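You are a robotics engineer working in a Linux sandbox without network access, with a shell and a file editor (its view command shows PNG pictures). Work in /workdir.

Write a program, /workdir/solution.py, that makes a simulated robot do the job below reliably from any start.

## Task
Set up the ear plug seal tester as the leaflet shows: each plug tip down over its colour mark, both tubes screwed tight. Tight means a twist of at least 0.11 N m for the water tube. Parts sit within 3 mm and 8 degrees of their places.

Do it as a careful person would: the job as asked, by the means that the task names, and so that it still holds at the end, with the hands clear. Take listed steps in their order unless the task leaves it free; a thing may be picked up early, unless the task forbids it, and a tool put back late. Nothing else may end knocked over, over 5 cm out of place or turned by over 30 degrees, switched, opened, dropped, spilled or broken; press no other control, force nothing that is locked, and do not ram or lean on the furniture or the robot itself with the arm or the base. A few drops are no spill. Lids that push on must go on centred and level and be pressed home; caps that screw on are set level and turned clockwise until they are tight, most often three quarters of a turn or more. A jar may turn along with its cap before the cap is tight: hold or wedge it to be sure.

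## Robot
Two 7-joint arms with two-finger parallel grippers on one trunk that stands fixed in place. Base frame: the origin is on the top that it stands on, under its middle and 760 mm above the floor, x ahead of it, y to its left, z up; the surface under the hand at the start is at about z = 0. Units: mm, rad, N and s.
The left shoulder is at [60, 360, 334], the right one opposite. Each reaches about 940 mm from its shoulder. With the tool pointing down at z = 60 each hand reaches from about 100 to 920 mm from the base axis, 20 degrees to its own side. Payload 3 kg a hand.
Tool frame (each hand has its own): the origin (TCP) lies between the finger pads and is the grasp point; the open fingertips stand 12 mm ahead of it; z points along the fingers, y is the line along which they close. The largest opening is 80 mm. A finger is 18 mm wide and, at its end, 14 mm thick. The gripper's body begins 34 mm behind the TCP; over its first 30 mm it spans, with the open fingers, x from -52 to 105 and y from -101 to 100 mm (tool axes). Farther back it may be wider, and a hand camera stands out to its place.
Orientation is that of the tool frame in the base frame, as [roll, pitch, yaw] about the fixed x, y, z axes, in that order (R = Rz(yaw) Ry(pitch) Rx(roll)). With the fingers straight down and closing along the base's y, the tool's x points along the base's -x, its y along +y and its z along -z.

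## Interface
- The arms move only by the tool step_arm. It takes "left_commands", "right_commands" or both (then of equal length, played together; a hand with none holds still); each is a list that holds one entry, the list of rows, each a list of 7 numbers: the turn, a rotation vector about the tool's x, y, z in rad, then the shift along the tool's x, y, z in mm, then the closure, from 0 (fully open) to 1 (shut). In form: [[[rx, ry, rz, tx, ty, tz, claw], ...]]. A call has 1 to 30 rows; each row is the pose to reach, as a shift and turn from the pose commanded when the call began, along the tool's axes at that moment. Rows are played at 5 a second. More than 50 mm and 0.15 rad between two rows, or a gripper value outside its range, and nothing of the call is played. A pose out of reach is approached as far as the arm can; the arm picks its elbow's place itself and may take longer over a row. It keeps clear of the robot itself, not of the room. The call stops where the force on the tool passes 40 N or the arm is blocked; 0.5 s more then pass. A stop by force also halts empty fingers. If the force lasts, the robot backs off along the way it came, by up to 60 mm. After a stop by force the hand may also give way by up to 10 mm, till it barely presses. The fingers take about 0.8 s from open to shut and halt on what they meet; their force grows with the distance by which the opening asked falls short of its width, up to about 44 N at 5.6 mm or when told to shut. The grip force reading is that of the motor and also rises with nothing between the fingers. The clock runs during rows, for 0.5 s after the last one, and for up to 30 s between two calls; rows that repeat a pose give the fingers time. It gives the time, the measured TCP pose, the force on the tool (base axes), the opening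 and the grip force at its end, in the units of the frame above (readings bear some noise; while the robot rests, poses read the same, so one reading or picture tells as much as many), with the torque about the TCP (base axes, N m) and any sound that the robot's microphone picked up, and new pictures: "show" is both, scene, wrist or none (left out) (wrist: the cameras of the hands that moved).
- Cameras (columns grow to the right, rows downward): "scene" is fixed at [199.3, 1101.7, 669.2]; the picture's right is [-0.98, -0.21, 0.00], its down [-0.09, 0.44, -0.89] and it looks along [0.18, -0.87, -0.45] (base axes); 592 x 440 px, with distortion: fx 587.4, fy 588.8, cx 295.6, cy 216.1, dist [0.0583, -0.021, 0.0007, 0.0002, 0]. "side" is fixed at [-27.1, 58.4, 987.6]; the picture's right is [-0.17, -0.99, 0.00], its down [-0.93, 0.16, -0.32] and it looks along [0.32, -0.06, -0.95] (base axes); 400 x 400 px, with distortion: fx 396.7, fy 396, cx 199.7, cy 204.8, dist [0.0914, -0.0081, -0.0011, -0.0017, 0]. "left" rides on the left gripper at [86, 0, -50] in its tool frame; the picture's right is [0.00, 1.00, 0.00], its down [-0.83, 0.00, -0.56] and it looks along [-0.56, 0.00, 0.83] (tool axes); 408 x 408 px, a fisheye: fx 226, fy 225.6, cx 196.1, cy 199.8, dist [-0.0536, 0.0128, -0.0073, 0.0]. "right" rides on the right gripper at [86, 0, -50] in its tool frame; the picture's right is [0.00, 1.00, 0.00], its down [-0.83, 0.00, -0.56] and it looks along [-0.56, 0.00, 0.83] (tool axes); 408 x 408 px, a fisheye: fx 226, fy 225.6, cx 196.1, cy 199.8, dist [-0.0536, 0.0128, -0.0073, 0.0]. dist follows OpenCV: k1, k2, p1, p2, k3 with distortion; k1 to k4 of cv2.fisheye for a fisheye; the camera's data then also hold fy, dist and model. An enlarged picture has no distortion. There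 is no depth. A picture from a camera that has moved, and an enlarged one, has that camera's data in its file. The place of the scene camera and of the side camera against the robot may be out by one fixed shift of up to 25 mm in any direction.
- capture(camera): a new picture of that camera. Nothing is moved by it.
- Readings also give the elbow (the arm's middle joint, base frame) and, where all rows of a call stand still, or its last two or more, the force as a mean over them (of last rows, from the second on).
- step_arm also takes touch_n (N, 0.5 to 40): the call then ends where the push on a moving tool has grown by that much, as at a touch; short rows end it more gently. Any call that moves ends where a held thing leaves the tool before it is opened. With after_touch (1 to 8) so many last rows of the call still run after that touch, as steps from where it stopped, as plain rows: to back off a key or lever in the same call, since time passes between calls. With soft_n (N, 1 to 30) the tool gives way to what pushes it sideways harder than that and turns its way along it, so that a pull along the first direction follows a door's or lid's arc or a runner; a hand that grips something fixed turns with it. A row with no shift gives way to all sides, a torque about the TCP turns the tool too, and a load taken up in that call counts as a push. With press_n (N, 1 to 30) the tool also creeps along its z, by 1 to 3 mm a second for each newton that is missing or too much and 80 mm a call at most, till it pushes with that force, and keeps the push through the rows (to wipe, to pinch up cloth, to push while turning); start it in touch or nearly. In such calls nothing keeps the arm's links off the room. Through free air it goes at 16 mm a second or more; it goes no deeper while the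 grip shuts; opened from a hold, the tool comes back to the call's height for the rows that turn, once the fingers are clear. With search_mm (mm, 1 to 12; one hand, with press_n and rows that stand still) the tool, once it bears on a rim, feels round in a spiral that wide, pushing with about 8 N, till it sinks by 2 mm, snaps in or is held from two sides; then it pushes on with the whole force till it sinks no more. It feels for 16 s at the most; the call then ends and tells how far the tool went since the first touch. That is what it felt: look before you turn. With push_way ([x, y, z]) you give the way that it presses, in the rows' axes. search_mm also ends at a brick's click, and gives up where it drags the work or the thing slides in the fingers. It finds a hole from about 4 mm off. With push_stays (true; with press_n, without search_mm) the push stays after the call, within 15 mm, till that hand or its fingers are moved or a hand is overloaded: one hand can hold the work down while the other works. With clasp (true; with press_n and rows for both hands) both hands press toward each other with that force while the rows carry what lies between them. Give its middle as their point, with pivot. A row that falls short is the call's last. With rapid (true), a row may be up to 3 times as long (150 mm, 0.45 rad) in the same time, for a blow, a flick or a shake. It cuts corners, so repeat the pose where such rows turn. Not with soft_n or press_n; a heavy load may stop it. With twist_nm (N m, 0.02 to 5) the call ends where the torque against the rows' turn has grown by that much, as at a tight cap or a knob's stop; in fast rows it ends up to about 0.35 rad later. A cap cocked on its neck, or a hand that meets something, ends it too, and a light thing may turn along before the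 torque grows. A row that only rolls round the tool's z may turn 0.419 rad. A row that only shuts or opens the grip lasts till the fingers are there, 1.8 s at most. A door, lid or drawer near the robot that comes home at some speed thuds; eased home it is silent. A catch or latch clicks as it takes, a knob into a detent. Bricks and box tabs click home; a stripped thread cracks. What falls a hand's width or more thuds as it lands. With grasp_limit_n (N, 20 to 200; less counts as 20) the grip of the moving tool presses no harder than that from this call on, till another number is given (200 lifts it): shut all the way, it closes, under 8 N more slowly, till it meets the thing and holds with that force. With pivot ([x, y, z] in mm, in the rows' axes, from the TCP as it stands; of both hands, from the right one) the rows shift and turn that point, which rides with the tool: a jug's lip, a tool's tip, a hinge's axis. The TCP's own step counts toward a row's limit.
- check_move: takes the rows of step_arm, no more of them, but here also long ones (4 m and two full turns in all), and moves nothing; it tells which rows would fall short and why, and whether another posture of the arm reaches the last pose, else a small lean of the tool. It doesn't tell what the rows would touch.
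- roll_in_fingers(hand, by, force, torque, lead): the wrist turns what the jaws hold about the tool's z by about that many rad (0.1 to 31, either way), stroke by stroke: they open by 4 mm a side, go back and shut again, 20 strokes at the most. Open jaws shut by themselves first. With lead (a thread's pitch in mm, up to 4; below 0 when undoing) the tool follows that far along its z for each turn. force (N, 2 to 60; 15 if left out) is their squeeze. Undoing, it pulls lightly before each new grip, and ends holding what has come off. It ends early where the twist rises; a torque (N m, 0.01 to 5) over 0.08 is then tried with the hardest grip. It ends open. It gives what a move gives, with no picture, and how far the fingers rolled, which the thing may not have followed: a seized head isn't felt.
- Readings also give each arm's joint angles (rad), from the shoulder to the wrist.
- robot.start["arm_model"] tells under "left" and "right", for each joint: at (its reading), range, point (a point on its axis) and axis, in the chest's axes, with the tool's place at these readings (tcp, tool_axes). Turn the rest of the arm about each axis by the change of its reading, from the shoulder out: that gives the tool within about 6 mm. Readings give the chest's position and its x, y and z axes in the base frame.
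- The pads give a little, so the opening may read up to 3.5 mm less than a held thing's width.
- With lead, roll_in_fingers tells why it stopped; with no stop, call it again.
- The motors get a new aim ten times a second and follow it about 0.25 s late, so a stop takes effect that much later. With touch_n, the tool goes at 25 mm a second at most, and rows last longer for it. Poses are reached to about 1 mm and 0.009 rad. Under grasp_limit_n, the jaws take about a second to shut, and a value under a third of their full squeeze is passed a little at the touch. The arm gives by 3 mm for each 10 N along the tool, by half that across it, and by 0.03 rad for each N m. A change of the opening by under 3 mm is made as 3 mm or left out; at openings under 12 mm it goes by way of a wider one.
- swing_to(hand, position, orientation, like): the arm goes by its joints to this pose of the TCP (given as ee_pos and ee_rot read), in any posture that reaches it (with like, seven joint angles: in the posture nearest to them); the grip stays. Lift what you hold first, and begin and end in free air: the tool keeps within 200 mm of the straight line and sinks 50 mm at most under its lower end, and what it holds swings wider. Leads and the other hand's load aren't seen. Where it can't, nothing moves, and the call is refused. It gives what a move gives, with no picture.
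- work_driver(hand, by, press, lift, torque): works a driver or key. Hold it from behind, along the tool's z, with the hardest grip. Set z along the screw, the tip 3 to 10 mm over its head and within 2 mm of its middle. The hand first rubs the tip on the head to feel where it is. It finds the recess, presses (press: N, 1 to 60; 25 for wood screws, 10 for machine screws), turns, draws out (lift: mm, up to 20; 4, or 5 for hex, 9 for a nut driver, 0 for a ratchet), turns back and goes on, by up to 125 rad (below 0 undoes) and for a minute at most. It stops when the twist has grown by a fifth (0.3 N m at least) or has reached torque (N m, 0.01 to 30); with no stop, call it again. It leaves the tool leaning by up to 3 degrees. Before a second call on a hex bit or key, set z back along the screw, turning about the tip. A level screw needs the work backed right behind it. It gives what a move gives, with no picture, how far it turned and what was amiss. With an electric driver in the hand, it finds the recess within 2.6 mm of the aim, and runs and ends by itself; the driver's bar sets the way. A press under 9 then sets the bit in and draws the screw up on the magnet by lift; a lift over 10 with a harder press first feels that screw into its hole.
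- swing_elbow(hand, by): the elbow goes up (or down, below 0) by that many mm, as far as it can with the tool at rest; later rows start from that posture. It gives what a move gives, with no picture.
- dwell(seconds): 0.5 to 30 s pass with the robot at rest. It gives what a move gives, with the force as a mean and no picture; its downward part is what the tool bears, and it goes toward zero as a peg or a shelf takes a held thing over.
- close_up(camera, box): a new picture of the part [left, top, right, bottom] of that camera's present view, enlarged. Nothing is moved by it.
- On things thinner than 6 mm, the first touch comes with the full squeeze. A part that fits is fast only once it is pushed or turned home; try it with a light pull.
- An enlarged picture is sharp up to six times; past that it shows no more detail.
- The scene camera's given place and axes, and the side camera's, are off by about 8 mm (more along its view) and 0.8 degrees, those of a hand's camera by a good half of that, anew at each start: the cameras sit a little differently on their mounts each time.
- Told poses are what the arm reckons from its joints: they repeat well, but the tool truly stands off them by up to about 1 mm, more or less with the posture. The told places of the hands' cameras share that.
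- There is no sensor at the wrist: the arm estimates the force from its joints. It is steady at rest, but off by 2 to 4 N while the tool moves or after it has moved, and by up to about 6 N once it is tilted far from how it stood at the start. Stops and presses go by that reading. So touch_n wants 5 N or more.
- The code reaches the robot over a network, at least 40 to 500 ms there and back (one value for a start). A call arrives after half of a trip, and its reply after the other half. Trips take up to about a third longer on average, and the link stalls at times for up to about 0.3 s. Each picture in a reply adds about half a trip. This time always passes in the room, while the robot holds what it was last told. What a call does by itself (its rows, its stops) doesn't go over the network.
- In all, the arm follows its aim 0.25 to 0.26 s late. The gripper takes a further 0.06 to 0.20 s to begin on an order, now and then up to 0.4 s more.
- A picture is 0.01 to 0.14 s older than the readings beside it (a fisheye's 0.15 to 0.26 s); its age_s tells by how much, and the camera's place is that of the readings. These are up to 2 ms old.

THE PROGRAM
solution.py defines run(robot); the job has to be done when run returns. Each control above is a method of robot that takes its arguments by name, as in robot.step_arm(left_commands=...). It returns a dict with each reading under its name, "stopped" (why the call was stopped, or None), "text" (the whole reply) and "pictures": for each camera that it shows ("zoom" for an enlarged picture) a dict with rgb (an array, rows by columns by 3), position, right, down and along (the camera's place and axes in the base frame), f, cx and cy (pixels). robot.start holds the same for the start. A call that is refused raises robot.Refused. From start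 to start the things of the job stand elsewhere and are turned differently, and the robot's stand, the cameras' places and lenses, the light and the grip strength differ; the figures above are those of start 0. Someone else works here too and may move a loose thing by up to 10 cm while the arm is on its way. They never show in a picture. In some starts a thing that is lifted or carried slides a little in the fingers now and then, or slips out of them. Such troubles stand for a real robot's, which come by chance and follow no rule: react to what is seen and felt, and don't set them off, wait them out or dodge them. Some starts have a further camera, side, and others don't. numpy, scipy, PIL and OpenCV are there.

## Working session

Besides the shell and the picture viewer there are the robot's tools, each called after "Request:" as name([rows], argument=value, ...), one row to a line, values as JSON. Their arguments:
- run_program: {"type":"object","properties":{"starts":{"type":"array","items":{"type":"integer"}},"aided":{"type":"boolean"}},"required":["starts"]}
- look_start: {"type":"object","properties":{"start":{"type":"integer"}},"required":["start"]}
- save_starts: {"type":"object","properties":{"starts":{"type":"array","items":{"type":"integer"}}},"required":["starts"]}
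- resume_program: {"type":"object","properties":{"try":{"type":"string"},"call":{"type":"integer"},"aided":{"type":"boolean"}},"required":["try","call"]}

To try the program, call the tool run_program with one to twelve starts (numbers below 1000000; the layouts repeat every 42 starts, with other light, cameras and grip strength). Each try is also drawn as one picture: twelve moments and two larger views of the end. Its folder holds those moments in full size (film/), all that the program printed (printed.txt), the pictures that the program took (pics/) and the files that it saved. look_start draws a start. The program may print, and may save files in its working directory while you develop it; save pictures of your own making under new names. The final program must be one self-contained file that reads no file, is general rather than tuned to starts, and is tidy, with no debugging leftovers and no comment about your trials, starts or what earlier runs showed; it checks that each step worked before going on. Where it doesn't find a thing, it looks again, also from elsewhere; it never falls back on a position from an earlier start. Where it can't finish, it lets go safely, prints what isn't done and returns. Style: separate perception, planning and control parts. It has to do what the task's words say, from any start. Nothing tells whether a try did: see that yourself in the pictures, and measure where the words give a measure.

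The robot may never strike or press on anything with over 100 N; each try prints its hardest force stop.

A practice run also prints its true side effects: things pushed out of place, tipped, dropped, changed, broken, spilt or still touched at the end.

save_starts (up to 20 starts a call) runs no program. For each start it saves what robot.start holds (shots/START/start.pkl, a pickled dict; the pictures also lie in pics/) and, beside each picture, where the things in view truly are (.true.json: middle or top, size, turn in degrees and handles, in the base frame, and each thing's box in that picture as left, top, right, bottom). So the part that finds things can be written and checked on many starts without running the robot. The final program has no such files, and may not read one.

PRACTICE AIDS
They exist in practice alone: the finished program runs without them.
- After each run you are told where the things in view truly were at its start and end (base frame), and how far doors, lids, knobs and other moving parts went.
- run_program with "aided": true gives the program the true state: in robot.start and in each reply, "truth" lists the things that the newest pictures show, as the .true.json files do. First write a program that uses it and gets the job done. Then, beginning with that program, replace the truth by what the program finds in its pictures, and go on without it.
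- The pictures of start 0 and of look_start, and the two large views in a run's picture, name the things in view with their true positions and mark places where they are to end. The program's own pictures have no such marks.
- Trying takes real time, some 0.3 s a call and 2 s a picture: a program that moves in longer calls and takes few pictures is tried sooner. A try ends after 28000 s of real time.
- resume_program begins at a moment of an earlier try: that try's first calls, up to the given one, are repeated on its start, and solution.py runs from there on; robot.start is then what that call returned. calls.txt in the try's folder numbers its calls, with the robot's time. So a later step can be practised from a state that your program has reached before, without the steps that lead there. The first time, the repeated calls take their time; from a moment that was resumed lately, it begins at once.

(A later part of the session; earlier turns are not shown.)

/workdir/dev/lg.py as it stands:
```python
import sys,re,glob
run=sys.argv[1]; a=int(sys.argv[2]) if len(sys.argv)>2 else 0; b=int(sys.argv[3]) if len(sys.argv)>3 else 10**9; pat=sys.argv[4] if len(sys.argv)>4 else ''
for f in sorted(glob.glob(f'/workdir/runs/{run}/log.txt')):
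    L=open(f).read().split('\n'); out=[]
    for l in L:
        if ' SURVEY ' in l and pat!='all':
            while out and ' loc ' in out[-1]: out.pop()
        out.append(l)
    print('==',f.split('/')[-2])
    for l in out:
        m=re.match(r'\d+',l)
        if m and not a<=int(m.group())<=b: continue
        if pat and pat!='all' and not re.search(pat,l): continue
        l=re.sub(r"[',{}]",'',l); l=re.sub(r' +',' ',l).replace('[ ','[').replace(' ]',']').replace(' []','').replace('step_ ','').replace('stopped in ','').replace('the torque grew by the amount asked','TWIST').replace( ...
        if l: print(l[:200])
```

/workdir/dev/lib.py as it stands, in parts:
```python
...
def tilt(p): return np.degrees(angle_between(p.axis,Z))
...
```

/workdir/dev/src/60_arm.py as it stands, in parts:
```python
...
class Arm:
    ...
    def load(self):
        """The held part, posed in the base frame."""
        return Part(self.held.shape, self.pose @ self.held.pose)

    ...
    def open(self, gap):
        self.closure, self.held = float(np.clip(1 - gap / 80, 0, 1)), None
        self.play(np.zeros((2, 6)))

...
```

Request:
run_program(starts=[170,171,133,134,140,155,162,163,131,137,150,166], aided=true)

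```text
start 170: the program ran to its end; ended at 902 s after 527 calls; force stops 0; side effects: none; picture: runs/022_start170/film.png
truly, at the start (base frame, mm): tester deck middle [255.0, 331.0, 22.0], turned 162.0 degrees; drip cup middle [167.0, -4.0, 29.0], turned -175.0 degrees; model ear canal middle [340.0, -163.0, 24.0], turned 16.0 degrees; test ear plug middle [309.0, -255.0, 24.0], turned -70.0 degrees; drip cup middle [300.0, 235.0, 29.0], turned -45.0 degrees; model ear canal middle [131.0, -89.0, 11.0], turned 107.0 degrees; test ear plug middle [242.0, -226.0, 24.0], turned 88.0 degrees; water tube middle [451.0, -140.0, 37.0], turned -4.0 degrees; water tube middle [77.0, -245.0, 18.0], turned 82.0 degrees; tester leaflet middle [510.0, 135.0, 133.0], turned -90.0 degrees; sheet of notes middle [680.0, -398.0, 0.0], its own corners [[507.0, -365.0, 0.0], [691.0, -574.0, 0.0], [853.0, -431.0, 0.0], [668.0, -222.0, 1.0]], 100% lying open; ballpoint pen middle [640.0, -381.0, 5.0], turned 3.0 degrees; pen button middle [579.0, -385.0, 5.0], slid to -0.0 (shut 0.0, open 5.0); folded shot list middle [757.0, -464.0, 1.0], its own corners [[846.0, -457.0, 1.0], [846.0, -457.0, 1.0], [731.0, -550.0, 1.0], [731.0, -550.0, 1.0]], 53% lying open; usb plug middle [490.0, -426.0, 47.0], turned -154.0 degrees; right key middle [502.0, -481.0, 58.0], slid to -0.0 (shut 0.0, open 1.0)
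truly, at the end (base frame, mm): tester deck middle [247.0, 0.0, 77.0], turned -91.0 degrees; drip cup middle [247.0, 34.0, 38.0], turned -131.0 degrees; model ear canal middle [247.0, 34.0, 82.0], turned 15.0 degrees; test ear plug middle [247.0, 34.0, 95.0], turned -20.0 degrees; drip cup middle [247.0, -34.0, 38.0], turned -60.0 degrees; model ear canal middle [246.0, -34.0, 82.0], turned 142.0 degrees; test ear plug middle [246.0, -34.0, 95.0], turned 118.0 degrees; water tube middle [247.0, 34.0, 114.0], turned -4.0 degrees; water tube middle [246.0, -34.0, 114.0], turned 105.0 degrees; camera swivel arm middle [256.0, -585.0, 383.0], turned to -0.0 degrees (shut -90.0, open 90.0); camera head middle [253.0, -595.0, 386.0], turned to -0.0 degrees (shut -45.0, open 45.0); pocket camera middle [250.0, -601.0, 334.0], turned -112.0 degrees; small camera plug middle [277.0, -612.0, 299.0], turned -112.0 degrees; mobile phone middle [203.0, -654.0, 324.0], turned -112.0 degrees; table tripod middle [251.0, -577.0, 182.0], turned -90.0 degrees
truly, parts that move: pen button slides from 0 (shut) to 5 (open) mm: -0 at the start, -0 to -0 on the way, -0 at the end; right key slides from 0 (shut) to 1 (open) mm: -0 at the start, -0 to -0 on the way, -0 at the end; down key slides from 0 (shut) to 1 (open) mm: -0 at the start, -0 to -0 on the way, -0 at the end; ear plug case lid turns from 0 (shut) to 170 (open) degrees: 26 at the start, 26 to 26 on the way, 26 at the end; right mouse button slides from 0 (shut) to 1 (open) mm: -0 at the start, -0 to -0 on the way, -0 at the end; left mouse button slides from 0 (shut) to 1 (open) mm: -0 at the start, -0 to -0 on the way, -0 at the end; mouse wheel turns from 0 (shut) to 360 (open) degrees: -0 at the start, -0 to -0 on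 the way, -0 at the end; camera swivel arm turns from -90 (shut) to 90 (open) degrees: -0 at the start, -0 to -0 on the way, -0 at the end
twist 0.19
twist 0.52
twist 0.32
The tester is set up.
t 902 wall 1521 pics 118

start 171: the program ran to its end; ended at 937 s after 501 calls; force stops 0; side effects: none; picture: runs/022_start171/film.png
truly, at the start (base frame, mm): tester deck middle [358.0, 248.0, 27.0], turned 100.0 degrees; drip cup middle [257.0, 254.0, 29.0], turned -151.0 degrees; model ear canal middle [404.0, -186.0, 24.0], turned 56.0 degrees; test ear plug middle [227.0, 32.0, 24.0], turned -164.0 degrees; drip cup middle [228.0, 139.0, 29.0], turned 158.0 degrees; model ear canal middle [176.0, -294.0, 11.0], turned 92.0 degrees; test ear plug middle [321.0, -303.0, 24.0], turned -84.0 degrees; water tube middle [387.0, 52.0, 46.0], turned 94.0 degrees; water tube middle [439.0, -287.0, 46.0], turned -175.0 degrees; laptop power plug middle [463.0, -468.0, 78.0], turned -154.0 degrees; camera cable middle [414.0, -531.0, 132.0]; usb plug middle [540.0, -426.0, 47.0], turned -154.0 degrees; slash key middle [502.0, -505.0, 78.0], slid to -0.0 (shut 0.0, open 1.0); tester leaflet middle [560.0, 135.0, 133.0], turned -90.0 degrees; enter key middle [521.0, -502.0, 71.0], slid to -0.0 (shut 0.0, open 1.0); laptop power button middle [470.0, -524.0, 91.0], slid to -0.0 (shut 0.0, open 1.0)
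truly, at the end (base frame, mm): tester deck middle [297.0, 0.0, 77.0], turned 89.0 degrees; drip cup middle [297.0, -34.0, 38.0], turned 88.0 degrees; model ear canal middle [297.0, 34.0, 82.0], turned -172.0 degrees; test ear plug middle [297.0, 34.0, 95.0], turned -146.0 degrees; drip cup middle [298.0, 34.0, 38.0], turned -37.0 degrees; model ear canal middle [297.0, -34.0, 82.0], turned 99.0 degrees; test ear plug middle [297.0, -34.0, 95.0], turned 7.0 degrees; water tube middle [297.0, -34.0, 114.0], turned 106.0 degrees; water tube middle [298.0, 34.0, 114.0], turned -132.0 degrees; camera swivel arm middle [306.0, -585.0, 383.0], turned to -0.0 degrees (shut -90.0, open 90.0); camera head middle [303.0, -596.0, 386.0], turned to -0.0 degrees (shut -45.0, open 45.0); pocket camera middle [300.0, -601.0, 334.0], turned -112.0 degrees; mobile phone middle [253.0, -655.0, 324.0], turned -112.0 degrees; table tripod middle [301.0, -578.0, 182.0], turned -90.0 degrees
truly, parts that move: slash key slides from 0 (shut) to 1 (open) mm: -0 at the start, -0 to -0 on the way, -0 at the end; enter key slides from 0 (shut) to 1 (open) mm: -0 at the start, -0 to -0 on the way, -0 at the end; laptop power button slides from 0 (shut) to 1 (open) mm: -0 at the start, -0 to -0 on the way, -0 at the end; right key slides from 0 (shut) to 1 (open) mm: -0 at the start, -0 to -0 on the way, -0 at the end; laptop lid turns from 0 (shut) to 135 (open) degrees: 113.5 at the start, 113.5 to 113.5 on the way, 113.5 at the end; delete key slides from 0 (shut) to 1 (open) mm: -0 at the start, -0 to -0 on the way, -0 at the end; ear plug case lid turns from 0 (shut) to 170 (open) degrees: 26 at the start, 26 to 26 on the way, 26 at the end; right mouse button slides from 0 (shut) to 1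 (open) mm: -0 at the start, -0 to -0 on the way, -0 at the end
twist 0.47
twist 0.44
The tester is set up.
t 937 wall 1564 pics 120

start 133: the program ran to its end; ended at 1164 s after 628 calls; force stops 0; side effects: none; picture: runs/022_start133/film.png
truly, at the start (base frame, mm): tester deck middle [321.0, 278.0, 19.0], turned 96.0 degrees; drip cup middle [218.0, 218.0, 29.0], turned -99.0 degrees; model ear canal middle [430.0, 2.0, 24.0], turned 47.0 degrees; test ear plug middle [360.0, -300.0, 24.0], turned 6.0 degrees; drip cup middle [280.0, 144.0, 29.0], turned -176.0 degrees; model ear canal middle [436.0, -285.0, 24.0], turned 164.0 degrees; test ear plug middle [313.0, -325.0, 24.0], turned -154.0 degrees; water tube middle [530.0, -102.0, 18.0], turned -83.0 degrees; water tube middle [134.0, -136.0, 18.0], turned -79.0 degrees; tester leaflet middle [560.0, 135.0, 133.0], turned -90.0 degrees; laptop power plug middle [463.0, -468.0, 78.0], turned -154.0 degrees; usb plug middle [540.0, -426.0, 47.0], turned -154.0 degrees; right mouse button middle [448.0, -404.0, 25.0], slid to -0.0 (shut 0.0, open 1.0); ear plug case lid middle [653.0, -137.0, 28.0], turned to 26.0 degrees (shut 0.0, open 170.0); computer mouse middle [474.0, -401.0, 17.0], turned -141.0 degrees; left mouse button middle [466.0, -426.0, 25.0], slid to -0.0 (shut 0.0, open 1.0)
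truly, at the end (base frame, mm): tester deck middle [296.0, 1.0, 77.0], turned 86.0 degrees; drip cup middle [295.0, -33.0, 38.0], turned 78.0 degrees; model ear canal middle [298.0, 35.0, 82.0], turned 105.0 degrees; test ear plug middle [299.0, 34.0, 95.0], turned 32.0 degrees; drip cup middle [298.0, 35.0, 38.0], turned 75.0 degrees; model ear canal middle [294.0, -33.0, 82.0], turned -64.0 degrees; test ear plug middle [294.0, -34.0, 95.0], turned 142.0 degrees; water tube middle [294.0, -33.0, 114.0], turned 100.0 degrees; water tube middle [298.0, 35.0, 114.0], turned -154.0 degrees; camera swivel arm middle [306.0, -585.0, 383.0], turned to -0.0 degrees (shut -90.0, open 90.0); camera head middle [303.0, -595.0, 386.0], turned to -0.0 degrees (shut -45.0, open 45.0); pocket camera middle [300.0, -601.0, 334.0], turned -112.0 degrees; mobile phone middle [253.0, -654.0, 324.0], turned -112.0 degrees; table tripod middle [301.0, -577.0, 182.0], turned -90.0 degrees
truly, parts that move: right mouse button slides from 0 (shut) to 1 (open) mm: -0 at the start, -0 to -0 on the way, -0 at the end; ear plug case lid turns from 0 (shut) to 170 (open) degrees: 26 at the start, 26 to 26 on the way, 26 at the end; left mouse button slides from 0 (shut) to 1 (open) mm: -0 at the start, -0 to -0 on the way, -0 at the end; camera swivel arm turns from -90 (shut) to 90 (open) degrees: -0 at the start, -0 to -0 on the way, -0 at the end; camera head turns from -45 (shut) to 45 (open) degrees: -0 at the start, -0 to -0 on the way, -0 at the end; mouse wheel turns from 0 (shut) to 360 (open) degrees: -0 at the start, -0 to -0 on the way, -0 at the end; slash key slides from 0 (shut) to 1 (open) mm: -0 at the start, -0 to -0 on the way, -0 at the end; right key slides from 0 (shut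) to 1 (open) mm: -0 at the start, -0 to -0 on the way, -0 at the end
Setback: the drip cup is no longer where it was.
Setback: the arm fell short.
twist 0.52
twist 0.58
The tester is set up.
t 1164 wall 1913 pics 201

start 134: the program ran to its end; ended at 891 s after 598 calls; force stops 0; side effects: none; picture: runs/022_start134/film.png
truly, at the start (base frame, mm): tester deck middle [361.0, 247.0, 26.0], turned -95.0 degrees; drip cup middle [223.0, 362.0, 25.0], turned 11.0 degrees; model ear canal middle [473.0, -116.0, 11.0], turned -90.0 degrees; test ear plug middle [209.0, -297.0, 24.0], turned 144.0 degrees; drip cup middle [188.0, 26.0, 24.0], turned 11.0 degrees; model ear canal middle [209.0, -184.0, 24.0], turned 110.0 degrees; test ear plug middle [191.0, -128.0, 15.0], turned 117.0 degrees; water tube middle [396.0, 19.0, 46.0], turned -45.0 degrees; water tube middle [262.0, -332.0, 46.0], turned -117.0 degrees; laptop power plug middle [463.0, -468.0, 78.0], turned -154.0 degrees; usb plug middle [540.0, -426.0, 47.0], turned -154.0 degrees; slash key middle [502.0, -505.0, 78.0], slid to -0.0 (shut 0.0, open 1.0); enter key middle [521.0, -502.0, 71.0], slid to -0.0 (shut 0.0, open 1.0); camera cable middle [414.0, -531.0, 132.0]; laptop power button middle [470.0, -524.0, 91.0], slid to -0.0 (shut 0.0, open 1.0); right key middle [552.0, -481.0, 58.0], slid to -0.0 (shut 0.0, open 1.0)
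truly, at the end (base frame, mm): tester deck middle [297.0, 0.0, 77.0], turned -91.0 degrees; drip cup middle [297.0, -34.0, 38.0], turned 117.0 degrees; model ear canal middle [297.0, -34.0, 82.0], turned 37.0 degrees; test ear plug middle [298.0, 34.0, 95.0], turned 155.0 degrees; drip cup middle [297.0, 34.0, 38.0], turned 86.0 degrees; model ear canal middle [298.0, 34.0, 82.0], turned 79.0 degrees; test ear plug middle [297.0, -35.0, 95.0], turned 115.0 degrees; water tube middle [297.0, -34.0, 114.0], turned -16.0 degrees; water tube middle [298.0, 34.0, 114.0], turned -133.0 degrees; camera swivel arm middle [306.0, -585.0, 383.0], turned to -0.0 degrees (shut -90.0, open 90.0); camera head middle [303.0, -595.0, 386.0], turned to -0.0 degrees (shut -45.0, open 45.0); pocket camera middle [300.0, -601.0, 334.0], turned -112.0 degrees; mobile phone middle [253.0, -654.0, 324.0], turned -112.0 degrees; table tripod middle [301.0, -577.0, 182.0], turned -90.0 degrees
truly, parts that move: slash key slides from 0 (shut) to 1 (open) mm: -0 at the start, -0 to -0 on the way, -0 at the end; enter key slides from 0 (shut) to 1 (open) mm: -0 at the start, -0 to -0 on the way, -0 at the end; laptop power button slides from 0 (shut) to 1 (open) mm: -0 at the start, -0 to -0 on the way, -0 at the end; right key slides from 0 (shut) to 1 (open) mm: -0 at the start, -0 to -0 on the way, -0 at the end; laptop lid turns from 0 (shut) to 135 (open) degrees: 113.5 at the start, 113.5 to 113.5 on the way, 113.5 at the end; delete key slides from 0 (shut) to 1 (open) mm: -0 at the start, -0 to -0 on the way, -0 at the end; ear plug case lid turns from 0 (shut) to 170 (open) degrees: 26 at the start, 26 to 26 on the way, 26 at the end; right mouse button slides from 0 (shut) to 1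 (open) mm: -0 at the start, -0 to -0 on the way, -0 at the end
twist 0.17
twist 0.33
twist 0.17
twist 0.08
twist 0.06
twist 0.09
twist 0.11
twist 0.18
twist 0.18
twist 0.22
twist 0.25
The tester is set up.
t 891 wall 1585 pics 116

start 140: the program ran to its end; ended at 1031 s after 610 calls; force stops 0; side effects: none; picture: runs/022_start140/film.png
truly, at the start (base frame, mm): tester deck middle [381.0, 230.0, 27.0], turned -90.0 degrees; drip cup middle [227.0, 276.0, 29.0], turned -113.0 degrees; model ear canal middle [422.0, -72.0, 24.0], turned -162.0 degrees; test ear plug middle [327.0, -344.0, 24.0], turned 117.0 degrees; drip cup middle [242.0, 340.0, 29.0], turned -94.0 degrees; model ear canal middle [281.0, -311.0, 24.0], turned -140.0 degrees; test ear plug middle [184.0, -290.0, 6.0], turned -106.0 degrees; water tube middle [395.0, 28.0, 46.0], turned -133.0 degrees; water tube middle [526.0, -247.0, 18.0], turned 91.0 degrees; tester leaflet middle [560.0, 135.0, 133.0], turned -90.0 degrees; ear plug case lid middle [653.0, -137.0, 28.0], turned to 26.0 degrees (shut 0.0, open 170.0); ear plug case middle [655.0, -136.0, 8.0], turned -73.0 degrees; usb plug middle [540.0, -426.0, 47.0], turned -154.0 degrees; three-flange ear plug middle [709.0, -181.0, 6.0], turned 68.0 degrees; right mouse button middle [448.0, -404.0, 25.0], slid to -0.0 (shut 0.0, open 1.0); computer mouse middle [474.0, -401.0, 17.0], turned -141.0 degrees
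truly, at the end (base frame, mm): tester deck middle [298.0, 0.0, 77.0], turned -95.0 degrees; drip cup middle [300.0, 34.0, 38.0], turned 62.0 degrees; model ear canal middle [301.0, 34.0, 82.0], turned -150.0 degrees; test ear plug middle [301.0, 33.0, 95.0], turned 96.0 degrees; drip cup middle [295.0, -34.0, 38.0], turned 157.0 degrees; model ear canal middle [295.0, -34.0, 82.0], turned 155.0 degrees; test ear plug middle [295.0, -34.0, 95.0], turned -121.0 degrees; water tube middle [301.0, 34.0, 114.0], turned -139.0 degrees; water tube middle [295.0, -34.0, 114.0], turned -110.0 degrees; camera swivel arm middle [306.0, -585.0, 383.0], turned to -0.0 degrees (shut -90.0, open 90.0); camera head middle [303.0, -596.0, 386.0], turned to -0.0 degrees (shut -45.0, open 45.0); pocket camera middle [300.0, -601.0, 334.0], turned -112.0 degrees; mobile phone middle [253.0, -655.0, 324.0], turned -112.0 degrees; table tripod middle [301.0, -578.0, 182.0], turned -90.0 degrees
truly, parts that move: ear plug case lid turns from 0 (shut) to 170 (open) degrees: 26 at the start, 26 to 26 on the way, 26 at the end; right mouse button slides from 0 (shut) to 1 (open) mm: -0 at the start, -0 to -0 on the way, -0 at the end; mouse wheel turns from 0 (shut) to 360 (open) degrees: -0 at the start, -0 to -0 on the way, -0 at the end; left mouse button slides from 0 (shut) to 1 (open) mm: -0 at the start, -0 to -0 on the way, -0 at the end; laptop power button slides from 0 (shut) to 1 (open) mm: -0 at the start, -0 to -0 on the way, -0 at the end; right key slides from 0 (shut) to 1 (open) mm: -0 at the start, -0 to -0 on the way, -0 at the end; camera swivel arm turns from -90 (shut) to 90 (open) degrees: -0 at the start, -0 to -0 on the way, -0 at the end; camera head turns from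 -45 (shut) to 45 (open) degrees: -0 at the start, -0 to -0 on the way, -0 at the end
Setback: the ear canal is no longer where it was.
twist 0.64
twist 0.64
The tester is set up.
t 1030 wall 1813 pics 151

start 155: the program ran to its end; ended at 963 s after 611 calls; force stops 0; side effects: none; picture: runs/022_start155/film.png
truly, at the start (base frame, mm): tester deck middle [368.0, 260.0, 27.0], turned 75.0 degrees; drip cup middle [190.0, 334.0, 25.0], turned 32.0 degrees; model ear canal middle [466.0, -124.0, 11.0], turned 91.0 degrees; test ear plug middle [210.0, -251.0, 24.0], turned 30.0 degrees; drip cup middle [243.0, 208.0, 29.0], turned 65.0 degrees; model ear canal middle [183.0, -128.0, 11.0], turned -103.0 degrees; test ear plug middle [311.0, -265.0, 24.0], turned -125.0 degrees; water tube middle [439.0, -208.0, 46.0], turned 180.0 degrees; water tube middle [282.0, -335.0, 46.0], turned -153.0 degrees; tester leaflet middle [560.0, 135.0, 133.0], turned -90.0 degrees; usb plug middle [540.0, -426.0, 47.0], turned -154.0 degrees; laptop power plug middle [463.0, -468.0, 78.0], turned -154.0 degrees; right mouse button middle [448.0, -404.0, 25.0], slid to -0.0 (shut 0.0, open 1.0); computer mouse middle [474.0, -401.0, 17.0], turned -141.0 degrees; mouse wheel middle [455.0, -416.0, 24.0], turned to -0.0 degrees (shut 0.0, open 360.0); left mouse button middle [466.0, -426.0, 25.0], slid to -0.0 (shut 0.0, open 1.0)
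truly, at the end (base frame, mm): tester deck middle [297.0, -1.0, 77.0], turned 86.0 degrees; drip cup middle [296.0, -35.0, 38.0], turned 12.0 degrees; model ear canal middle [296.0, -34.0, 82.0], turned -103.0 degrees; test ear plug middle [300.0, 33.0, 95.0], turned 73.0 degrees; drip cup middle [299.0, 34.0, 38.0], turned -74.0 degrees; model ear canal middle [300.0, 33.0, 82.0], turned 140.0 degrees; test ear plug middle [296.0, -34.0, 95.0], turned -91.0 degrees; water tube middle [295.0, -34.0, 114.0], turned 116.0 degrees; water tube middle [300.0, 33.0, 114.0], turned -172.0 degrees; camera swivel arm middle [306.0, -585.0, 383.0], turned to -0.0 degrees (shut -90.0, open 90.0); camera head middle [303.0, -595.0, 386.0], turned to -0.0 degrees (shut -45.0, open 45.0); pocket camera middle [300.0, -601.0, 334.0], turned -112.0 degrees; mobile phone middle [253.0, -654.0, 324.0], turned -112.0 degrees; table tripod middle [301.0, -577.0, 182.0], turned -90.0 degrees
truly, parts that move: right mouse button slides from 0 (shut) to 1 (open) mm: -0 at the start, -0 to -0 on the way, -0 at the end; mouse wheel turns from 0 (shut) to 360 (open) degrees: -0 at the start, -0 to -0 on the way, -0 at the end; left mouse button slides from 0 (shut) to 1 (open) mm: -0 at the start, -0 to -0 on the way, -0 at the end; camera swivel arm turns from -90 (shut) to 90 (open) degrees: -0 at the start, -0 to -0 on the way, -0 at the end; slash key slides from 0 (shut) to 1 (open) mm: -0 at the start, -0 to -0 on the way, -0 at the end; camera head turns from -45 (shut) to 45 (open) degrees: -0 at the start, -0 to -0 on the way, -0 at the end; ear plug case lid turns from 0 (shut) to 170 (open) degrees: 26 at the start, 26 to 26 on the way, 26 at the end; laptop power button slides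 from 0 (shut) to 1 (open) mm: -0 at the start, -0 to -0 on the way, -0 at the end
twist 0.69
twist 0.15
twist 0.16
twist 0.19
twist 0.38
The tester is set up.
t 963 wall 1651 pics 125

start 162: the program ran to its end; ended at 1188 s after 580 calls; force stops 0; side effects: none; picture: runs/022_start162/film.png
truly, at the start (base frame, mm): tester deck middle [381.0, 230.0, 27.0], turned -90.0 degrees; drip cup middle [168.0, 151.0, 18.0], turned -89.0 degrees; model ear canal middle [399.0, -220.0, 24.0], turned -173.0 degrees; test ear plug middle [305.0, -318.0, 24.0], turned -179.0 degrees; drip cup middle [298.0, 244.0, 29.0], turned -42.0 degrees; model ear canal middle [236.0, -276.0, 24.0], turned 81.0 degrees; test ear plug middle [190.0, -53.0, 6.0], turned 87.0 degrees; water tube middle [490.0, -186.0, 37.0], turned 100.0 degrees; water tube middle [517.0, -286.0, 19.0], turned 100.0 degrees; laptop power plug middle [463.0, -468.0, 78.0], turned -154.0 degrees; usb plug middle [540.0, -426.0, 47.0], turned -154.0 degrees; tester leaflet middle [560.0, 135.0, 133.0], turned -90.0 degrees; right mouse button middle [448.0, -404.0, 25.0], slid to -0.0 (shut 0.0, open 1.0); slash key middle [502.0, -505.0, 78.0], slid to -0.0 (shut 0.0, open 1.0); right key middle [552.0, -481.0, 58.0], slid to -0.0 (shut 0.0, open 1.0); enter key middle [521.0, -502.0, 71.0], slid to -0.0 (shut 0.0, open 1.0)
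truly, at the end (base frame, mm): tester deck middle [297.0, 0.0, 77.0], turned -91.0 degrees; drip cup middle [298.0, -34.0, 38.0], turned 120.0 degrees; model ear canal middle [298.0, 34.0, 82.0], turned -98.0 degrees; test ear plug middle [298.0, 34.0, 95.0], turned -164.0 degrees; drip cup middle [297.0, 35.0, 38.0], turned -177.0 degrees; model ear canal middle [297.0, -34.0, 82.0], turned 110.0 degrees; test ear plug middle [297.0, -34.0, 95.0], turned -3.0 degrees; water tube middle [298.0, 34.0, 114.0], turned 84.0 degrees; water tube middle [297.0, -34.0, 114.0], turned -122.0 degrees; camera swivel arm middle [306.0, -585.0, 383.0], turned to -0.0 degrees (shut -90.0, open 90.0); camera head middle [303.0, -595.0, 386.0], turned to -0.0 degrees (shut -45.0, open 45.0); pocket camera middle [300.0, -601.0, 334.0], turned -112.0 degrees; mobile phone middle [253.0, -654.0, 324.0], turned -112.0 degrees; table tripod middle [301.0, -577.0, 182.0], turned -90.0 degrees
truly, parts that move: right mouse button slides from 0 (shut) to 1 (open) mm: -0 at the start, -0 to -0 on the way, -0 at the end; slash key slides from 0 (shut) to 1 (open) mm: -0 at the start, -0 to -0 on the way, -0 at the end; right key slides from 0 (shut) to 1 (open) mm: -0 at the start, -0 to -0 on the way, -0 at the end; enter key slides from 0 (shut) to 1 (open) mm: -0 at the start, -0 to -0 on the way, -0 at the end; mouse wheel turns from 0 (shut) to 360 (open) degrees: -0 at the start, -0 to -0 on the way, -0 at the end; laptop power button slides from 0 (shut) to 1 (open) mm: -0 at the start, -0 to -0 on the way, -0 at the end; ear plug case lid turns from 0 (shut) to 170 (open) degrees: 26 at the start, 26 to 26 on the way, 26 at the end; left mouse button slides from 0 (shut) to 1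 (open) mm: -0 at the start, -0 to -0 on the way, -0 at the end
twist 0.30
twist 0.52
The tester is set up.
t 1188 wall 1832 pics 126

start 163: the program ran to its end; ended at 859 s after 509 calls; force stops 0; side effects: none; picture: runs/022_start163/film.png
truly, at the start (base frame, mm): tester deck middle [216.0, 218.0, 19.0], turned 65.0 degrees; drip cup middle [218.0, 389.0, 18.0], turned 171.0 degrees; model ear canal middle [324.0, 149.0, 24.0], turned 124.0 degrees; test ear plug middle [232.0, -320.0, 24.0], turned 74.0 degrees; drip cup middle [330.0, 393.0, 18.0], turned -1.0 degrees; model ear canal middle [212.0, 63.0, 24.0], turned -65.0 degrees; test ear plug middle [229.0, -268.0, 24.0], turned -107.0 degrees; water tube middle [494.0, -198.0, 37.0], turned 49.0 degrees; water tube middle [410.0, -266.0, 46.0], turned 78.0 degrees; tester leaflet middle [560.0, 135.0, 133.0], turned -90.0 degrees; ear plug case lid middle [653.0, -137.0, 28.0], turned to 26.0 degrees (shut 0.0, open 170.0); ear plug case middle [656.0, -136.0, 8.0], turned -73.0 degrees; usb plug middle [540.0, -426.0, 47.0], turned -154.0 degrees; right mouse button middle [448.0, -404.0, 25.0], slid to -0.0 (shut 0.0, open 1.0); laptop power plug middle [463.0, -468.0, 78.0], turned -154.0 degrees; computer mouse middle [474.0, -401.0, 17.0], turned -141.0 degrees
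truly, at the end (base frame, mm): tester deck middle [297.0, 0.0, 77.0], turned 89.0 degrees; drip cup middle [297.0, -35.0, 38.0], turned -147.0 degrees; model ear canal middle [297.0, -35.0, 82.0], turned 168.0 degrees; test ear plug middle [297.0, 33.0, 95.0], turned 43.0 degrees; drip cup middle [297.0, 34.0, 38.0], turned 30.0 degrees; model ear canal middle [297.0, 34.0, 82.0], turned -20.0 degrees; test ear plug middle [297.0, -35.0, 95.0], turned -108.0 degrees; water tube middle [297.0, 34.0, 114.0], turned 48.0 degrees; water tube middle [297.0, -34.0, 114.0], turned 108.0 degrees; camera swivel arm middle [306.0, -585.0, 383.0], turned to -0.0 degrees (shut -90.0, open 90.0); camera head middle [303.0, -595.0, 386.0], turned to -0.0 degrees (shut -45.0, open 45.0); pocket camera middle [300.0, -601.0, 334.0], turned -112.0 degrees; mobile phone middle [253.0, -654.0, 324.0], turned -112.0 degrees; table tripod middle [301.0, -577.0, 182.0], turned -90.0 degrees
truly, parts that move: ear plug case lid turns from 0 (shut) to 170 (open) degrees: 26 at the start, 26 to 26 on the way, 26 at the end; right mouse button slides from 0 (shut) to 1 (open) mm: -0 at the start, -0 to -0 on the way, -0 at the end; mouse wheel turns from 0 (shut) to 360 (open) degrees: -0 at the start, -0 to -0 on the way, -0 at the end; left mouse button slides from 0 (shut) to 1 (open) mm: -0 at the start, -0 to -0 on the way, -0 at the end; right key slides from 0 (shut) to 1 (open) mm: -0 at the start, -0 to -0 on the way, -0 at the end; slash key slides from 0 (shut) to 1 (open) mm: -0 at the start, -0 to -0 on the way, -0 at the end; enter key slides from 0 (shut) to 1 (open) mm: -0 at the start, -0 to -0 on the way, -0 at the end; laptop power button slides from 0 (shut) to 1 (open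) mm: -0 at the start, -0 to -0 on the way, -0 at the end
twist 0.28
twist 0.42
The tester is set up.
t 858 wall 1464 pics 119

start 131: the program ran to its end; ended at 758 s after 465 calls; force stops 0; side effects: none; picture: runs/022_start131/film.png
truly, at the start (base frame, mm): tester deck middle [367.0, 292.0, 27.0], turned -109.0 degrees; drip cup middle [190.0, 113.0, 25.0], turned 54.0 degrees; model ear canal middle [414.0, 74.0, 24.0], turned 134.0 degrees; test ear plug middle [190.0, -77.0, 6.0], turned 58.0 degrees; drip cup middle [264.0, 260.0, 29.0], turned 30.0 degrees; model ear canal middle [217.0, -26.0, 24.0], turned 110.0 degrees; test ear plug middle [260.0, -276.0, 24.0], turned -149.0 degrees; water tube middle [317.0, -178.0, 46.0], turned -75.0 degrees; water tube middle [368.0, -278.0, 46.0], turned -16.0 degrees; tester leaflet middle [560.0, 135.0, 133.0], turned -90.0 degrees; usb plug middle [540.0, -426.0, 47.0], turned -154.0 degrees; laptop power plug middle [463.0, -468.0, 78.0], turned -154.0 degrees; ear plug case lid middle [653.0, -137.0, 28.0], turned to 26.0 degrees (shut 0.0, open 170.0); right mouse button middle [448.0, -404.0, 25.0], slid to -0.0 (shut 0.0, open 1.0); computer mouse middle [474.0, -401.0, 17.0], turned -141.0 degrees; right key middle [552.0, -481.0, 58.0], slid to -0.0 (shut 0.0, open 1.0)
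truly, at the end (base frame, mm): tester deck middle [297.0, 1.0, 77.0], turned -90.0 degrees; drip cup middle [297.0, -34.0, 38.0], turned 81.0 degrees; model ear canal middle [297.0, 35.0, 82.0], turned -168.0 degrees; test ear plug middle [297.0, 34.0, 95.0], turned -33.0 degrees; drip cup middle [297.0, 35.0, 38.0], turned -106.0 degrees; model ear canal middle [297.0, -33.0, 82.0], turned 139.0 degrees; test ear plug middle [297.0, -33.0, 95.0], turned -59.0 degrees; water tube middle [297.0, -33.0, 114.0], turned -46.0 degrees; water tube middle [297.0, 34.0, 114.0], turned -32.0 degrees; camera swivel arm middle [306.0, -585.0, 383.0], turned to -0.0 degrees (shut -90.0, open 90.0); camera head middle [303.0, -596.0, 386.0], turned to -0.0 degrees (shut -45.0, open 45.0); pocket camera middle [300.0, -601.0, 334.0], turned -112.0 degrees; mobile phone middle [253.0, -655.0, 324.0], turned -112.0 degrees; table tripod middle [301.0, -578.0, 182.0], turned -90.0 degrees
truly, parts that move: ear plug case lid turns from 0 (shut) to 170 (open) degrees: 26 at the start, 26 to 26 on the way, 26 at the end; right mouse button slides from 0 (shut) to 1 (open) mm: -0 at the start, -0 to -0 on the way, -0 at the end; right key slides from 0 (shut) to 1 (open) mm: -0 at the start, -0 to -0 on the way, -0 at the end; slash key slides from 0 (shut) to 1 (open) mm: -0 at the start, -0 to -0 on the way, -0 at the end; camera swivel arm turns from -90 (shut) to 90 (open) degrees: -0 at the start, -0 to -0 on the way, -0 at the end; camera head turns from -45 (shut) to 45 (open) degrees: -0 at the start, -0 to -0 on the way, -0 at the end; mouse wheel turns from 0 (shut) to 360 (open) degrees: -0 at the start, -0 to -0 on the way, -0 at the end; left mouse button slides from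 0 (shut) to 1 (open) mm: -0 at the start, -0 to -0 on the way, -0 at the end
twist 0.30
twist 0.48
The tester is set up.
t 758 wall 1348 pics 120

start 137: the program ran to its end; ended at 965 s after 618 calls; force stops 0; side effects: none; picture: runs/022_start137/film.png
truly, at the start (base frame, mm): tester deck middle [275.0, 352.0, 19.0], turned 169.0 degrees; drip cup middle [190.0, 211.0, 25.0], turned 76.0 degrees; model ear canal middle [500.0, -86.0, 15.0], turned 175.0 degrees; test ear plug middle [346.0, -234.0, 24.0], turned -98.0 degrees; drip cup middle [163.0, 64.0, 18.0], turned 96.0 degrees; model ear canal middle [229.0, -76.0, 24.0], turned 128.0 degrees; test ear plug middle [452.0, -185.0, 15.0], turned -170.0 degrees; water tube middle [372.0, -16.0, 46.0], turned 2.0 degrees; water tube middle [374.0, -380.0, 18.0], turned 3.0 degrees; tester leaflet middle [560.0, 186.0, 133.0], turned -91.0 degrees; laptop power plug middle [463.0, -418.0, 78.0], turned -154.0 degrees; camera cable middle [414.0, -481.0, 132.0]; usb plug middle [540.0, -376.0, 47.0], turned -154.0 degrees; slash key middle [502.0, -455.0, 78.0], slid to -0.0 (shut 0.0, open 1.0); laptop power button middle [470.0, -474.0, 91.0], slid to -0.0 (shut 0.0, open 1.0); enter key middle [521.0, -452.0, 71.0], slid to -0.0 (shut 0.0, open 1.0)
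truly, at the end (base frame, mm): tester deck middle [297.0, 50.0, 77.0], turned 89.0 degrees; drip cup middle [298.0, 84.0, 38.0], turned -14.0 degrees; model ear canal middle [298.0, 84.0, 82.0], turned -105.0 degrees; test ear plug middle [298.0, 84.0, 95.0], turned -109.0 degrees; drip cup middle [298.0, 16.0, 38.0], turned 17.0 degrees; model ear canal middle [297.0, 16.0, 82.0], turned 15.0 degrees; test ear plug middle [297.0, 16.0, 95.0], turned 160.0 degrees; water tube middle [298.0, 84.0, 114.0], turned 1.0 degrees; water tube middle [297.0, 16.0, 114.0], turned 40.0 degrees; camera swivel arm middle [306.0, -535.0, 383.0], turned to -0.0 degrees (shut -90.0, open 90.0); camera head middle [303.0, -545.0, 386.0], turned to -0.0 degrees (shut -45.0, open 45.0); pocket camera middle [300.0, -551.0, 334.0], turned -112.0 degrees; mobile phone middle [253.0, -604.0, 324.0], turned -112.0 degrees; table tripod middle [301.0, -527.0, 182.0], turned -90.0 degrees
truly, parts that move: slash key slides from 0 (shut) to 1 (open) mm: -0 at the start, -0 to -0 on the way, -0 at the end; laptop power button slides from 0 (shut) to 1 (open) mm: -0 at the start, -0 to -0 on the way, -0 at the end; enter key slides from 0 (shut) to 1 (open) mm: -0 at the start, -0 to -0 on the way, -0 at the end; camera swivel arm turns from -90 (shut) to 90 (open) degrees: -0 at the start, -0 to -0 on the way, -0 at the end; camera head turns from -45 (shut) to 45 (open) degrees: -0 at the start, -0 to -0 on the way, -0 at the end; right mouse button slides from 0 (shut) to 1 (open) mm: -0 at the start, -0 to -0 on the way, -0 at the end; left mouse button slides from 0 (shut) to 1 (open) mm: -0 at the start, -0 to -0 on the way, -0 at the end; ear plug case lid turns from 0 (shut) to 170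 (open) degrees: 26 at the start, 26 to 26 on the way, 26 at the end
Setback: the ear canal is no longer where it was.
twist 0.12
twist 0.33
twist 0.46
The tester is set up.
t 964 wall 1661 pics 158

start 150: the program ran to its end; ended at 968 s after 554 calls; force stops 0; side effects: none; picture: runs/022_start150/film.png
truly, at the start (base frame, mm): tester deck middle [354.0, 296.0, 25.0], turned 79.0 degrees; drip cup middle [192.0, 145.0, 25.0], turned 55.0 degrees; model ear canal middle [428.0, -4.0, 24.0], turned -32.0 degrees; test ear plug middle [252.0, -83.0, 24.0], turned -13.0 degrees; drip cup middle [158.0, 262.0, 18.0], turned -92.0 degrees; model ear canal middle [437.0, -193.0, 24.0], turned -157.0 degrees; test ear plug middle [398.0, -228.0, 24.0], turned 72.0 degrees; water tube middle [358.0, -92.0, 46.0], turned -20.0 degrees; water tube middle [124.0, -121.0, 18.0], turned -106.0 degrees; ear plug case lid middle [653.0, -87.0, 28.0], turned to 26.0 degrees (shut 0.0, open 170.0); tester leaflet middle [560.0, 185.0, 133.0], turned -90.0 degrees; ear plug case middle [656.0, -86.0, 8.0], turned -73.0 degrees; three-flange ear plug middle [709.0, -131.0, 6.0], turned 68.0 degrees; three-flange ear plug middle [687.0, -21.0, 6.0], turned -67.0 degrees; ballpoint pen middle [690.0, -331.0, 5.0], turned 3.0 degrees; usb plug middle [540.0, -376.0, 47.0], turned -154.0 degrees
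truly, at the end (base frame, mm): tester deck middle [297.0, 50.0, 77.0], turned 89.0 degrees; drip cup middle [297.0, 85.0, 38.0], turned -23.0 degrees; model ear canal middle [297.0, 16.0, 82.0], turned 12.0 degrees; test ear plug middle [297.0, 84.0, 95.0], turned -13.0 degrees; drip cup middle [297.0, 17.0, 38.0], turned 69.0 degrees; model ear canal middle [297.0, 84.0, 82.0], turned -113.0 degrees; test ear plug middle [297.0, 16.0, 95.0], turned -153.0 degrees; water tube middle [297.0, 84.0, 114.0], turned -36.0 degrees; water tube middle [297.0, 16.0, 114.0], turned -17.0 degrees; camera swivel arm middle [306.0, -535.0, 383.0], turned to -0.0 degrees (shut -90.0, open 90.0); camera head middle [303.0, -545.0, 386.0], turned to -0.0 degrees (shut -45.0, open 45.0); pocket camera middle [300.0, -551.0, 334.0], turned -112.0 degrees; mobile phone middle [253.0, -604.0, 324.0], turned -112.0 degrees; table tripod middle [301.0, -527.0, 182.0], turned -90.0 degrees
truly, parts that move: ear plug case lid turns from 0 (shut) to 170 (open) degrees: 26 at the start, 26 to 26 on the way, 26 at the end; right mouse button slides from 0 (shut) to 1 (open) mm: -0 at the start, -0 to -0 on the way, -0 at the end; mouse wheel turns from 0 (shut) to 360 (open) degrees: -0 at the start, -0 to -0 on the way, -0 at the end; left mouse button slides from 0 (shut) to 1 (open) mm: -0 at the start, -0 to -0 on the way, -0 at the end; slash key slides from 0 (shut) to 1 (open) mm: -0 at the start, -0 to -0 on the way, -0 at the end; camera swivel arm turns from -90 (shut) to 90 (open) degrees: -0 at the start, -0 to -0 on the way, -0 at the end; camera head turns from -45 (shut) to 45 (open) degrees: -0 at the start, -0 to -0 on the way, -0 at the end
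twist 0.25
twist 0.16
twist 0.41
The tester is set up.
t 968 wall 1587 pics 124

start 166: the program ran to its end; ended at 941 s after 535 calls; force stops 0; side effects: none; picture: runs/022_start166/film.png
truly, at the start (base frame, mm): tester deck middle [379.0, 317.0, 23.0], turned -77.0 degrees; drip cup middle [193.0, 168.0, 25.0], turned -102.0 degrees; model ear canal middle [436.0, -134.0, 24.0], turned 115.0 degrees; test ear plug middle [220.0, 71.0, 24.0], turned -156.0 degrees; drip cup middle [160.0, 248.0, 18.0], turned -86.0 degrees; model ear canal middle [322.0, -269.0, 24.0], turned -93.0 degrees; test ear plug middle [199.0, -97.0, 15.0], turned -115.0 degrees; water tube middle [411.0, -4.0, 46.0], turned 80.0 degrees; water tube middle [132.0, -160.0, 18.0], turned 76.0 degrees; tester leaflet middle [560.0, 135.0, 133.0], turned -90.0 degrees; ear plug case lid middle [653.0, -137.0, 28.0], turned to 26.0 degrees (shut 0.0, open 170.0); ear plug case middle [656.0, -136.0, 8.0], turned -73.0 degrees; three-flange ear plug middle [709.0, -181.0, 6.0], turned 68.0 degrees; usb plug middle [540.0, -426.0, 47.0], turned -154.0 degrees; ballpoint pen middle [690.0, -381.0, 5.0], turned 3.0 degrees; computer mouse middle [474.0, -401.0, 17.0], turned -141.0 degrees
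truly, at the end (base frame, mm): tester deck middle [296.0, 0.0, 77.0], turned -92.0 degrees; drip cup middle [298.0, 35.0, 38.0], turned -90.0 degrees; model ear canal middle [298.0, 34.0, 82.0], turned 174.0 degrees; test ear plug middle [298.0, 34.0, 95.0], turned -117.0 degrees; drip cup middle [296.0, -34.0, 38.0], turned -122.0 degrees; model ear canal middle [295.0, -34.0, 82.0], turned -69.0 degrees; test ear plug middle [295.0, -34.0, 95.0], turned -22.0 degrees; water tube middle [298.0, 34.0, 114.0], turned 33.0 degrees; water tube middle [295.0, -34.0, 114.0], turned -169.0 degrees; camera swivel arm middle [306.0, -585.0, 383.0], turned to -0.0 degrees (shut -90.0, open 90.0); camera head middle [303.0, -595.0, 386.0], turned to -0.0 degrees (shut -45.0, open 45.0); pocket camera middle [300.0, -601.0, 334.0], turned -112.0 degrees; mobile phone middle [253.0, -654.0, 324.0], turned -112.0 degrees; table tripod middle [301.0, -577.0, 182.0], turned -90.0 degrees
truly, parts that move: ear plug case lid turns from 0 (shut) to 170 (open) degrees: 26 at the start, 26 to 26 on the way, 26 at the end; right mouse button slides from 0 (shut) to 1 (open) mm: -0 at the start, -0 to -0 on the way, -0 at the end; mouse wheel turns from 0 (shut) to 360 (open) degrees: -0 at the start, -0 to -0 on the way, -0 at the end; left mouse button slides from 0 (shut) to 1 (open) mm: -0 at the start, -0 to -0 on the way, -0 at the end; camera swivel arm turns from -90 (shut) to 90 (open) degrees: -0 at the start, -0 to -0 on the way, -0 at the end; camera head turns from -45 (shut) to 45 (open) degrees: -0 at the start, -0 to -0 on the way, -0 at the end
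twist 0.60
twist 0.54
The tester is set up.
t 941 wall 1580 pics 122
```

```bash
cd /workdir/dev && export OMP_NUM_THREADS=1 && python lg.py '022*t134' 0 9999 'twist_nm|TWISTED|DWELL' | cut -c1-130 | awk '/DWELL/{printf "%s ", $0 ~ /x/ ? "" : $6"/"$9; next}{print "";printf "%s ", $0}' | tr -d '[]'; echo; cat > t_tw.py <<'E'
import pickle,sys,glob,numpy as np
for f in sorted(glob.glob('/workdir/runs/%s/log.pkl'%sys.argv[1])):
    L=pickle.load(open(f,'rb')); first={}; last={}; tilt={}
    deck=[t for e in L for t in e['truth'] if t['name']=='tester deck'][-1]['centre']
    for e in L:
        can={np.sign(t['centre'][1]-deck[1]):t['yaw'] for t in e['truth'] if t['name']=='model ear canal'}
        for t in e['truth']:
            d=np.array(t['centre'])-deck; s=np.sign(d[1])
            if abs(d[0])<8 and abs(abs(d[1])-34)<6:
                tilt[t['name'][:9],s]=t['tilt']
                if t['name']=='water tube' and s in can:
                    if d[2]>60: first[s]=t['yaw']-can[s]
                    else: last[s]=t['yaw']-can[s]
    print(f.split('/')[-2],[round((last[s]-first[s]+180)%360-180) for s in last if s in first], 'max tilt', max(tilt.values()), len(tilt))
E
python t_tw.py '022*'
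```

```text
== 022_start134 
379 548 l twist_nm: 0.2 298.1 34.3 142.5 -0.2 0.1 -0.9 -0.04 -0.06 0.06 33.4 q7 -0.04 row 13: TWIST 
380 551 l twist_nm: 0.2 298.2 34.3 142.4 -0.3 0.6 -0.6 -0.06 0.03 0.01 33.4 q7 -0.29 
386 567 l twist_nm: 0.2 297.7 34.0 141.1 -0.3 -1.1 -0.1 -0.08 -0.06 0.08 32.7 q7 -1.23 row 20: TWIST 
387 571 l twist_nm: 0.2 297.6 34.0 141.0 0.6 -0.3 -0.2 0.0 0.03 0.14 32.7 q7 -1.48 
393 587 l twist_nm: 0.2 297.8 34.1 139.0 -0.2 0.3 0.0 -0.24 -0.03 -0.05 33.8 q7 -3.15 
399 602 l twist_nm: 0.2 297.6 34.2 138.5 -0.6 0.6 1.1 -0.31 0.01 -0.06 33.4 q7 -3.15 
405 616 l twist_nm: 0.2 297.2 33.5 137.4 0.5 0.4 0.3 -0.1 0.15 -0.01 33.1 q7 -1.05 row 19: TWIST 
406 617 l twist_nm: 0.2 297.2 33.5 137.4 -0.3 -0.2 -0.2 0.03 0.18 -0.1 33.1 q7 -1.09 row 4: TWIST 0.23/-0.09 0.22/-0.11 0.22/-0.11 0.05/-0.11 0.05/-0.09 0.05/-0.09 
414 626 TWISTED left 0.17 0.51/-0.09 0.48/-0.1 0.47/-0.1 0.16/-0.11 0.16/-0.1 0.16/-0.1 
424 638 TWISTED left 0.33 
459 689 l twist_nm: 0.2 296.7 -33.5 142.8 0.9 1.6 -0.4 -0.19 0.13 0.11 33.6 q7 -0.10 row 14: TWIST 
460 692 l twist_nm: 0.2 296.7 -33.5 142.7 0.4 0.0 -0.8 -0.07 -0.01 0.07 33.6 q7 -0.34 
466 707 l twist_nm: 0.2 297.1 -33.9 140.9 1.1 -0.1 0.7 -0.01 0.05 0.11 32.7 q7 -3.08 
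472 722 l twist_nm: 0.2 296.7 -33.2 139.3 -0.1 -1.5 -0.3 -0.19 -0.05 -0.02 33.8 q7 -3.10 
478 732 l twist_nm: 0.2 296.8 -33.6 139.2 0.1 -1.0 -0.1 0.0 0.02 0.14 33.1 q7 0.96 row 6: TWIST 
479 735 l twist_nm: 0.2 296.8 -33.5 139.1 1.2 0.6 -0.9 -0.13 0.04 0.07 33.1 q7 0.72 
485 753 l twist_nm: 0.2 297.1 -33.6 137.1 0.1 -0.7 0.0 0.08 0.04 0.07 33.8 q7 -3.05 
491 762 l twist_nm: 0.2 297.1 -33.8 137.4 -1.1 -0.2 0.5 -0.08 -0.09 0.0 32.7 q7 1.70 row 3: TWIST 
492 764 l twist_nm: 0.2 297.0 -33.8 137.4 0.5 -0.5 0.1 0.02 0.07 0.03 32.7 q7 1.66 row 4: TWIST 0.25/-0.05 0.25/-0.05 0.25/-0.05 0.08/-0.05 0.08/-0.05 0.08/-0.05 
500 773 TWISTED left 0.17 0.2/-0.04 0.17/-0.05 0.16/-0.05 0.09/-0.04 0.1/-0.05 0.09/-0.05 
510 784 TWISTED left 0.08 0.12/-0.03 0.11/-0.05 0.09/-0.05 0.05/-0.04 0.05/-0.04 0.05/-0.05 
520 795 TWISTED left 0.06 
526 804 l twist_nm: 0.2 296.8 -34.5 137.6 1.9 0.8 0.4 -0.1 0.18 0.07 33.6 q7 1.91 row 2: TWIST 
527 808 l twist_nm: 0.2 296.5 -34.1 137.5 0.3 -0.5 0.0 -0.1 0.04 -0.04 33.4 q7 1.71 row 12: TWIST 0.14/-0.06 0.12/-0.04 0.11/-0.05 0.03/-0.05 0.03/-0.05 0.03/-0.06 
535 818 TWISTED left 0.09 0.08/-0.05 0.06/-0.06 0.04/-0.06 -0.05/-0.05 -0.05/-0.05 -0.05/-0.06 
545 829 TWISTED left 0.11 0.32/-0.05 0.29/-0.06 0.26/-0.06 0.11/-0.04 0.11/-0.05 0.11/-0.05 
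555 841 TWISTED left 0.18 
561 850 l twist_nm: 0.2 296.7 -34.4 137.7 2.0 0.2 0.6 -0.04 0.08 0.01 33.8 q7 1.89 row 2: TWIST 
562 851 l twist_nm: 0.2 296.7 -34.4 137.7 0.7 0.0 -0.1 -0.07 0.08 0.11 33.8 q7 1.87 row 3: TWIST 0.34/-0.05 0.33/-0.05 0.32/-0.05 0.15/-0.05 0.15/-0.05 0.16/-0.04 
570 860 TWISTED left 0.18 0.35/-0.04 0.35/-0.05 0.33/-0.04 0.12/-0.05 0.12/-0.05 0.12/-0.04 
580 871 TWISTED left 0.22 0.36/-0.06 0.33/-0.05 0.3/-0.05 0.08/-0.06 0.07/-0.05 0.08/-0.05 
590 882 TWISTED left 0.25 
022_start131 [0, 0] max tilt 0 8
022_start133 [-1, 0] max tilt 0 8
022_start134 [-2, 0] max tilt 0 8
022_start137 [-1, 0] max tilt 0 8
022_start140 [-2, -1] max tilt 0 8
022_start150 [0, -1] max tilt 0 8
022_start155 [-1, -1] max tilt 0 8
022_start162 [-1, -1] max tilt 0 8
022_start163 [0, 0] max tilt 0 8
022_start166 [0, -2] max tilt 0 8
022_start170 [0, 1] max tilt 0 8
022_start171 [-1, -2] max tilt 0 8
```

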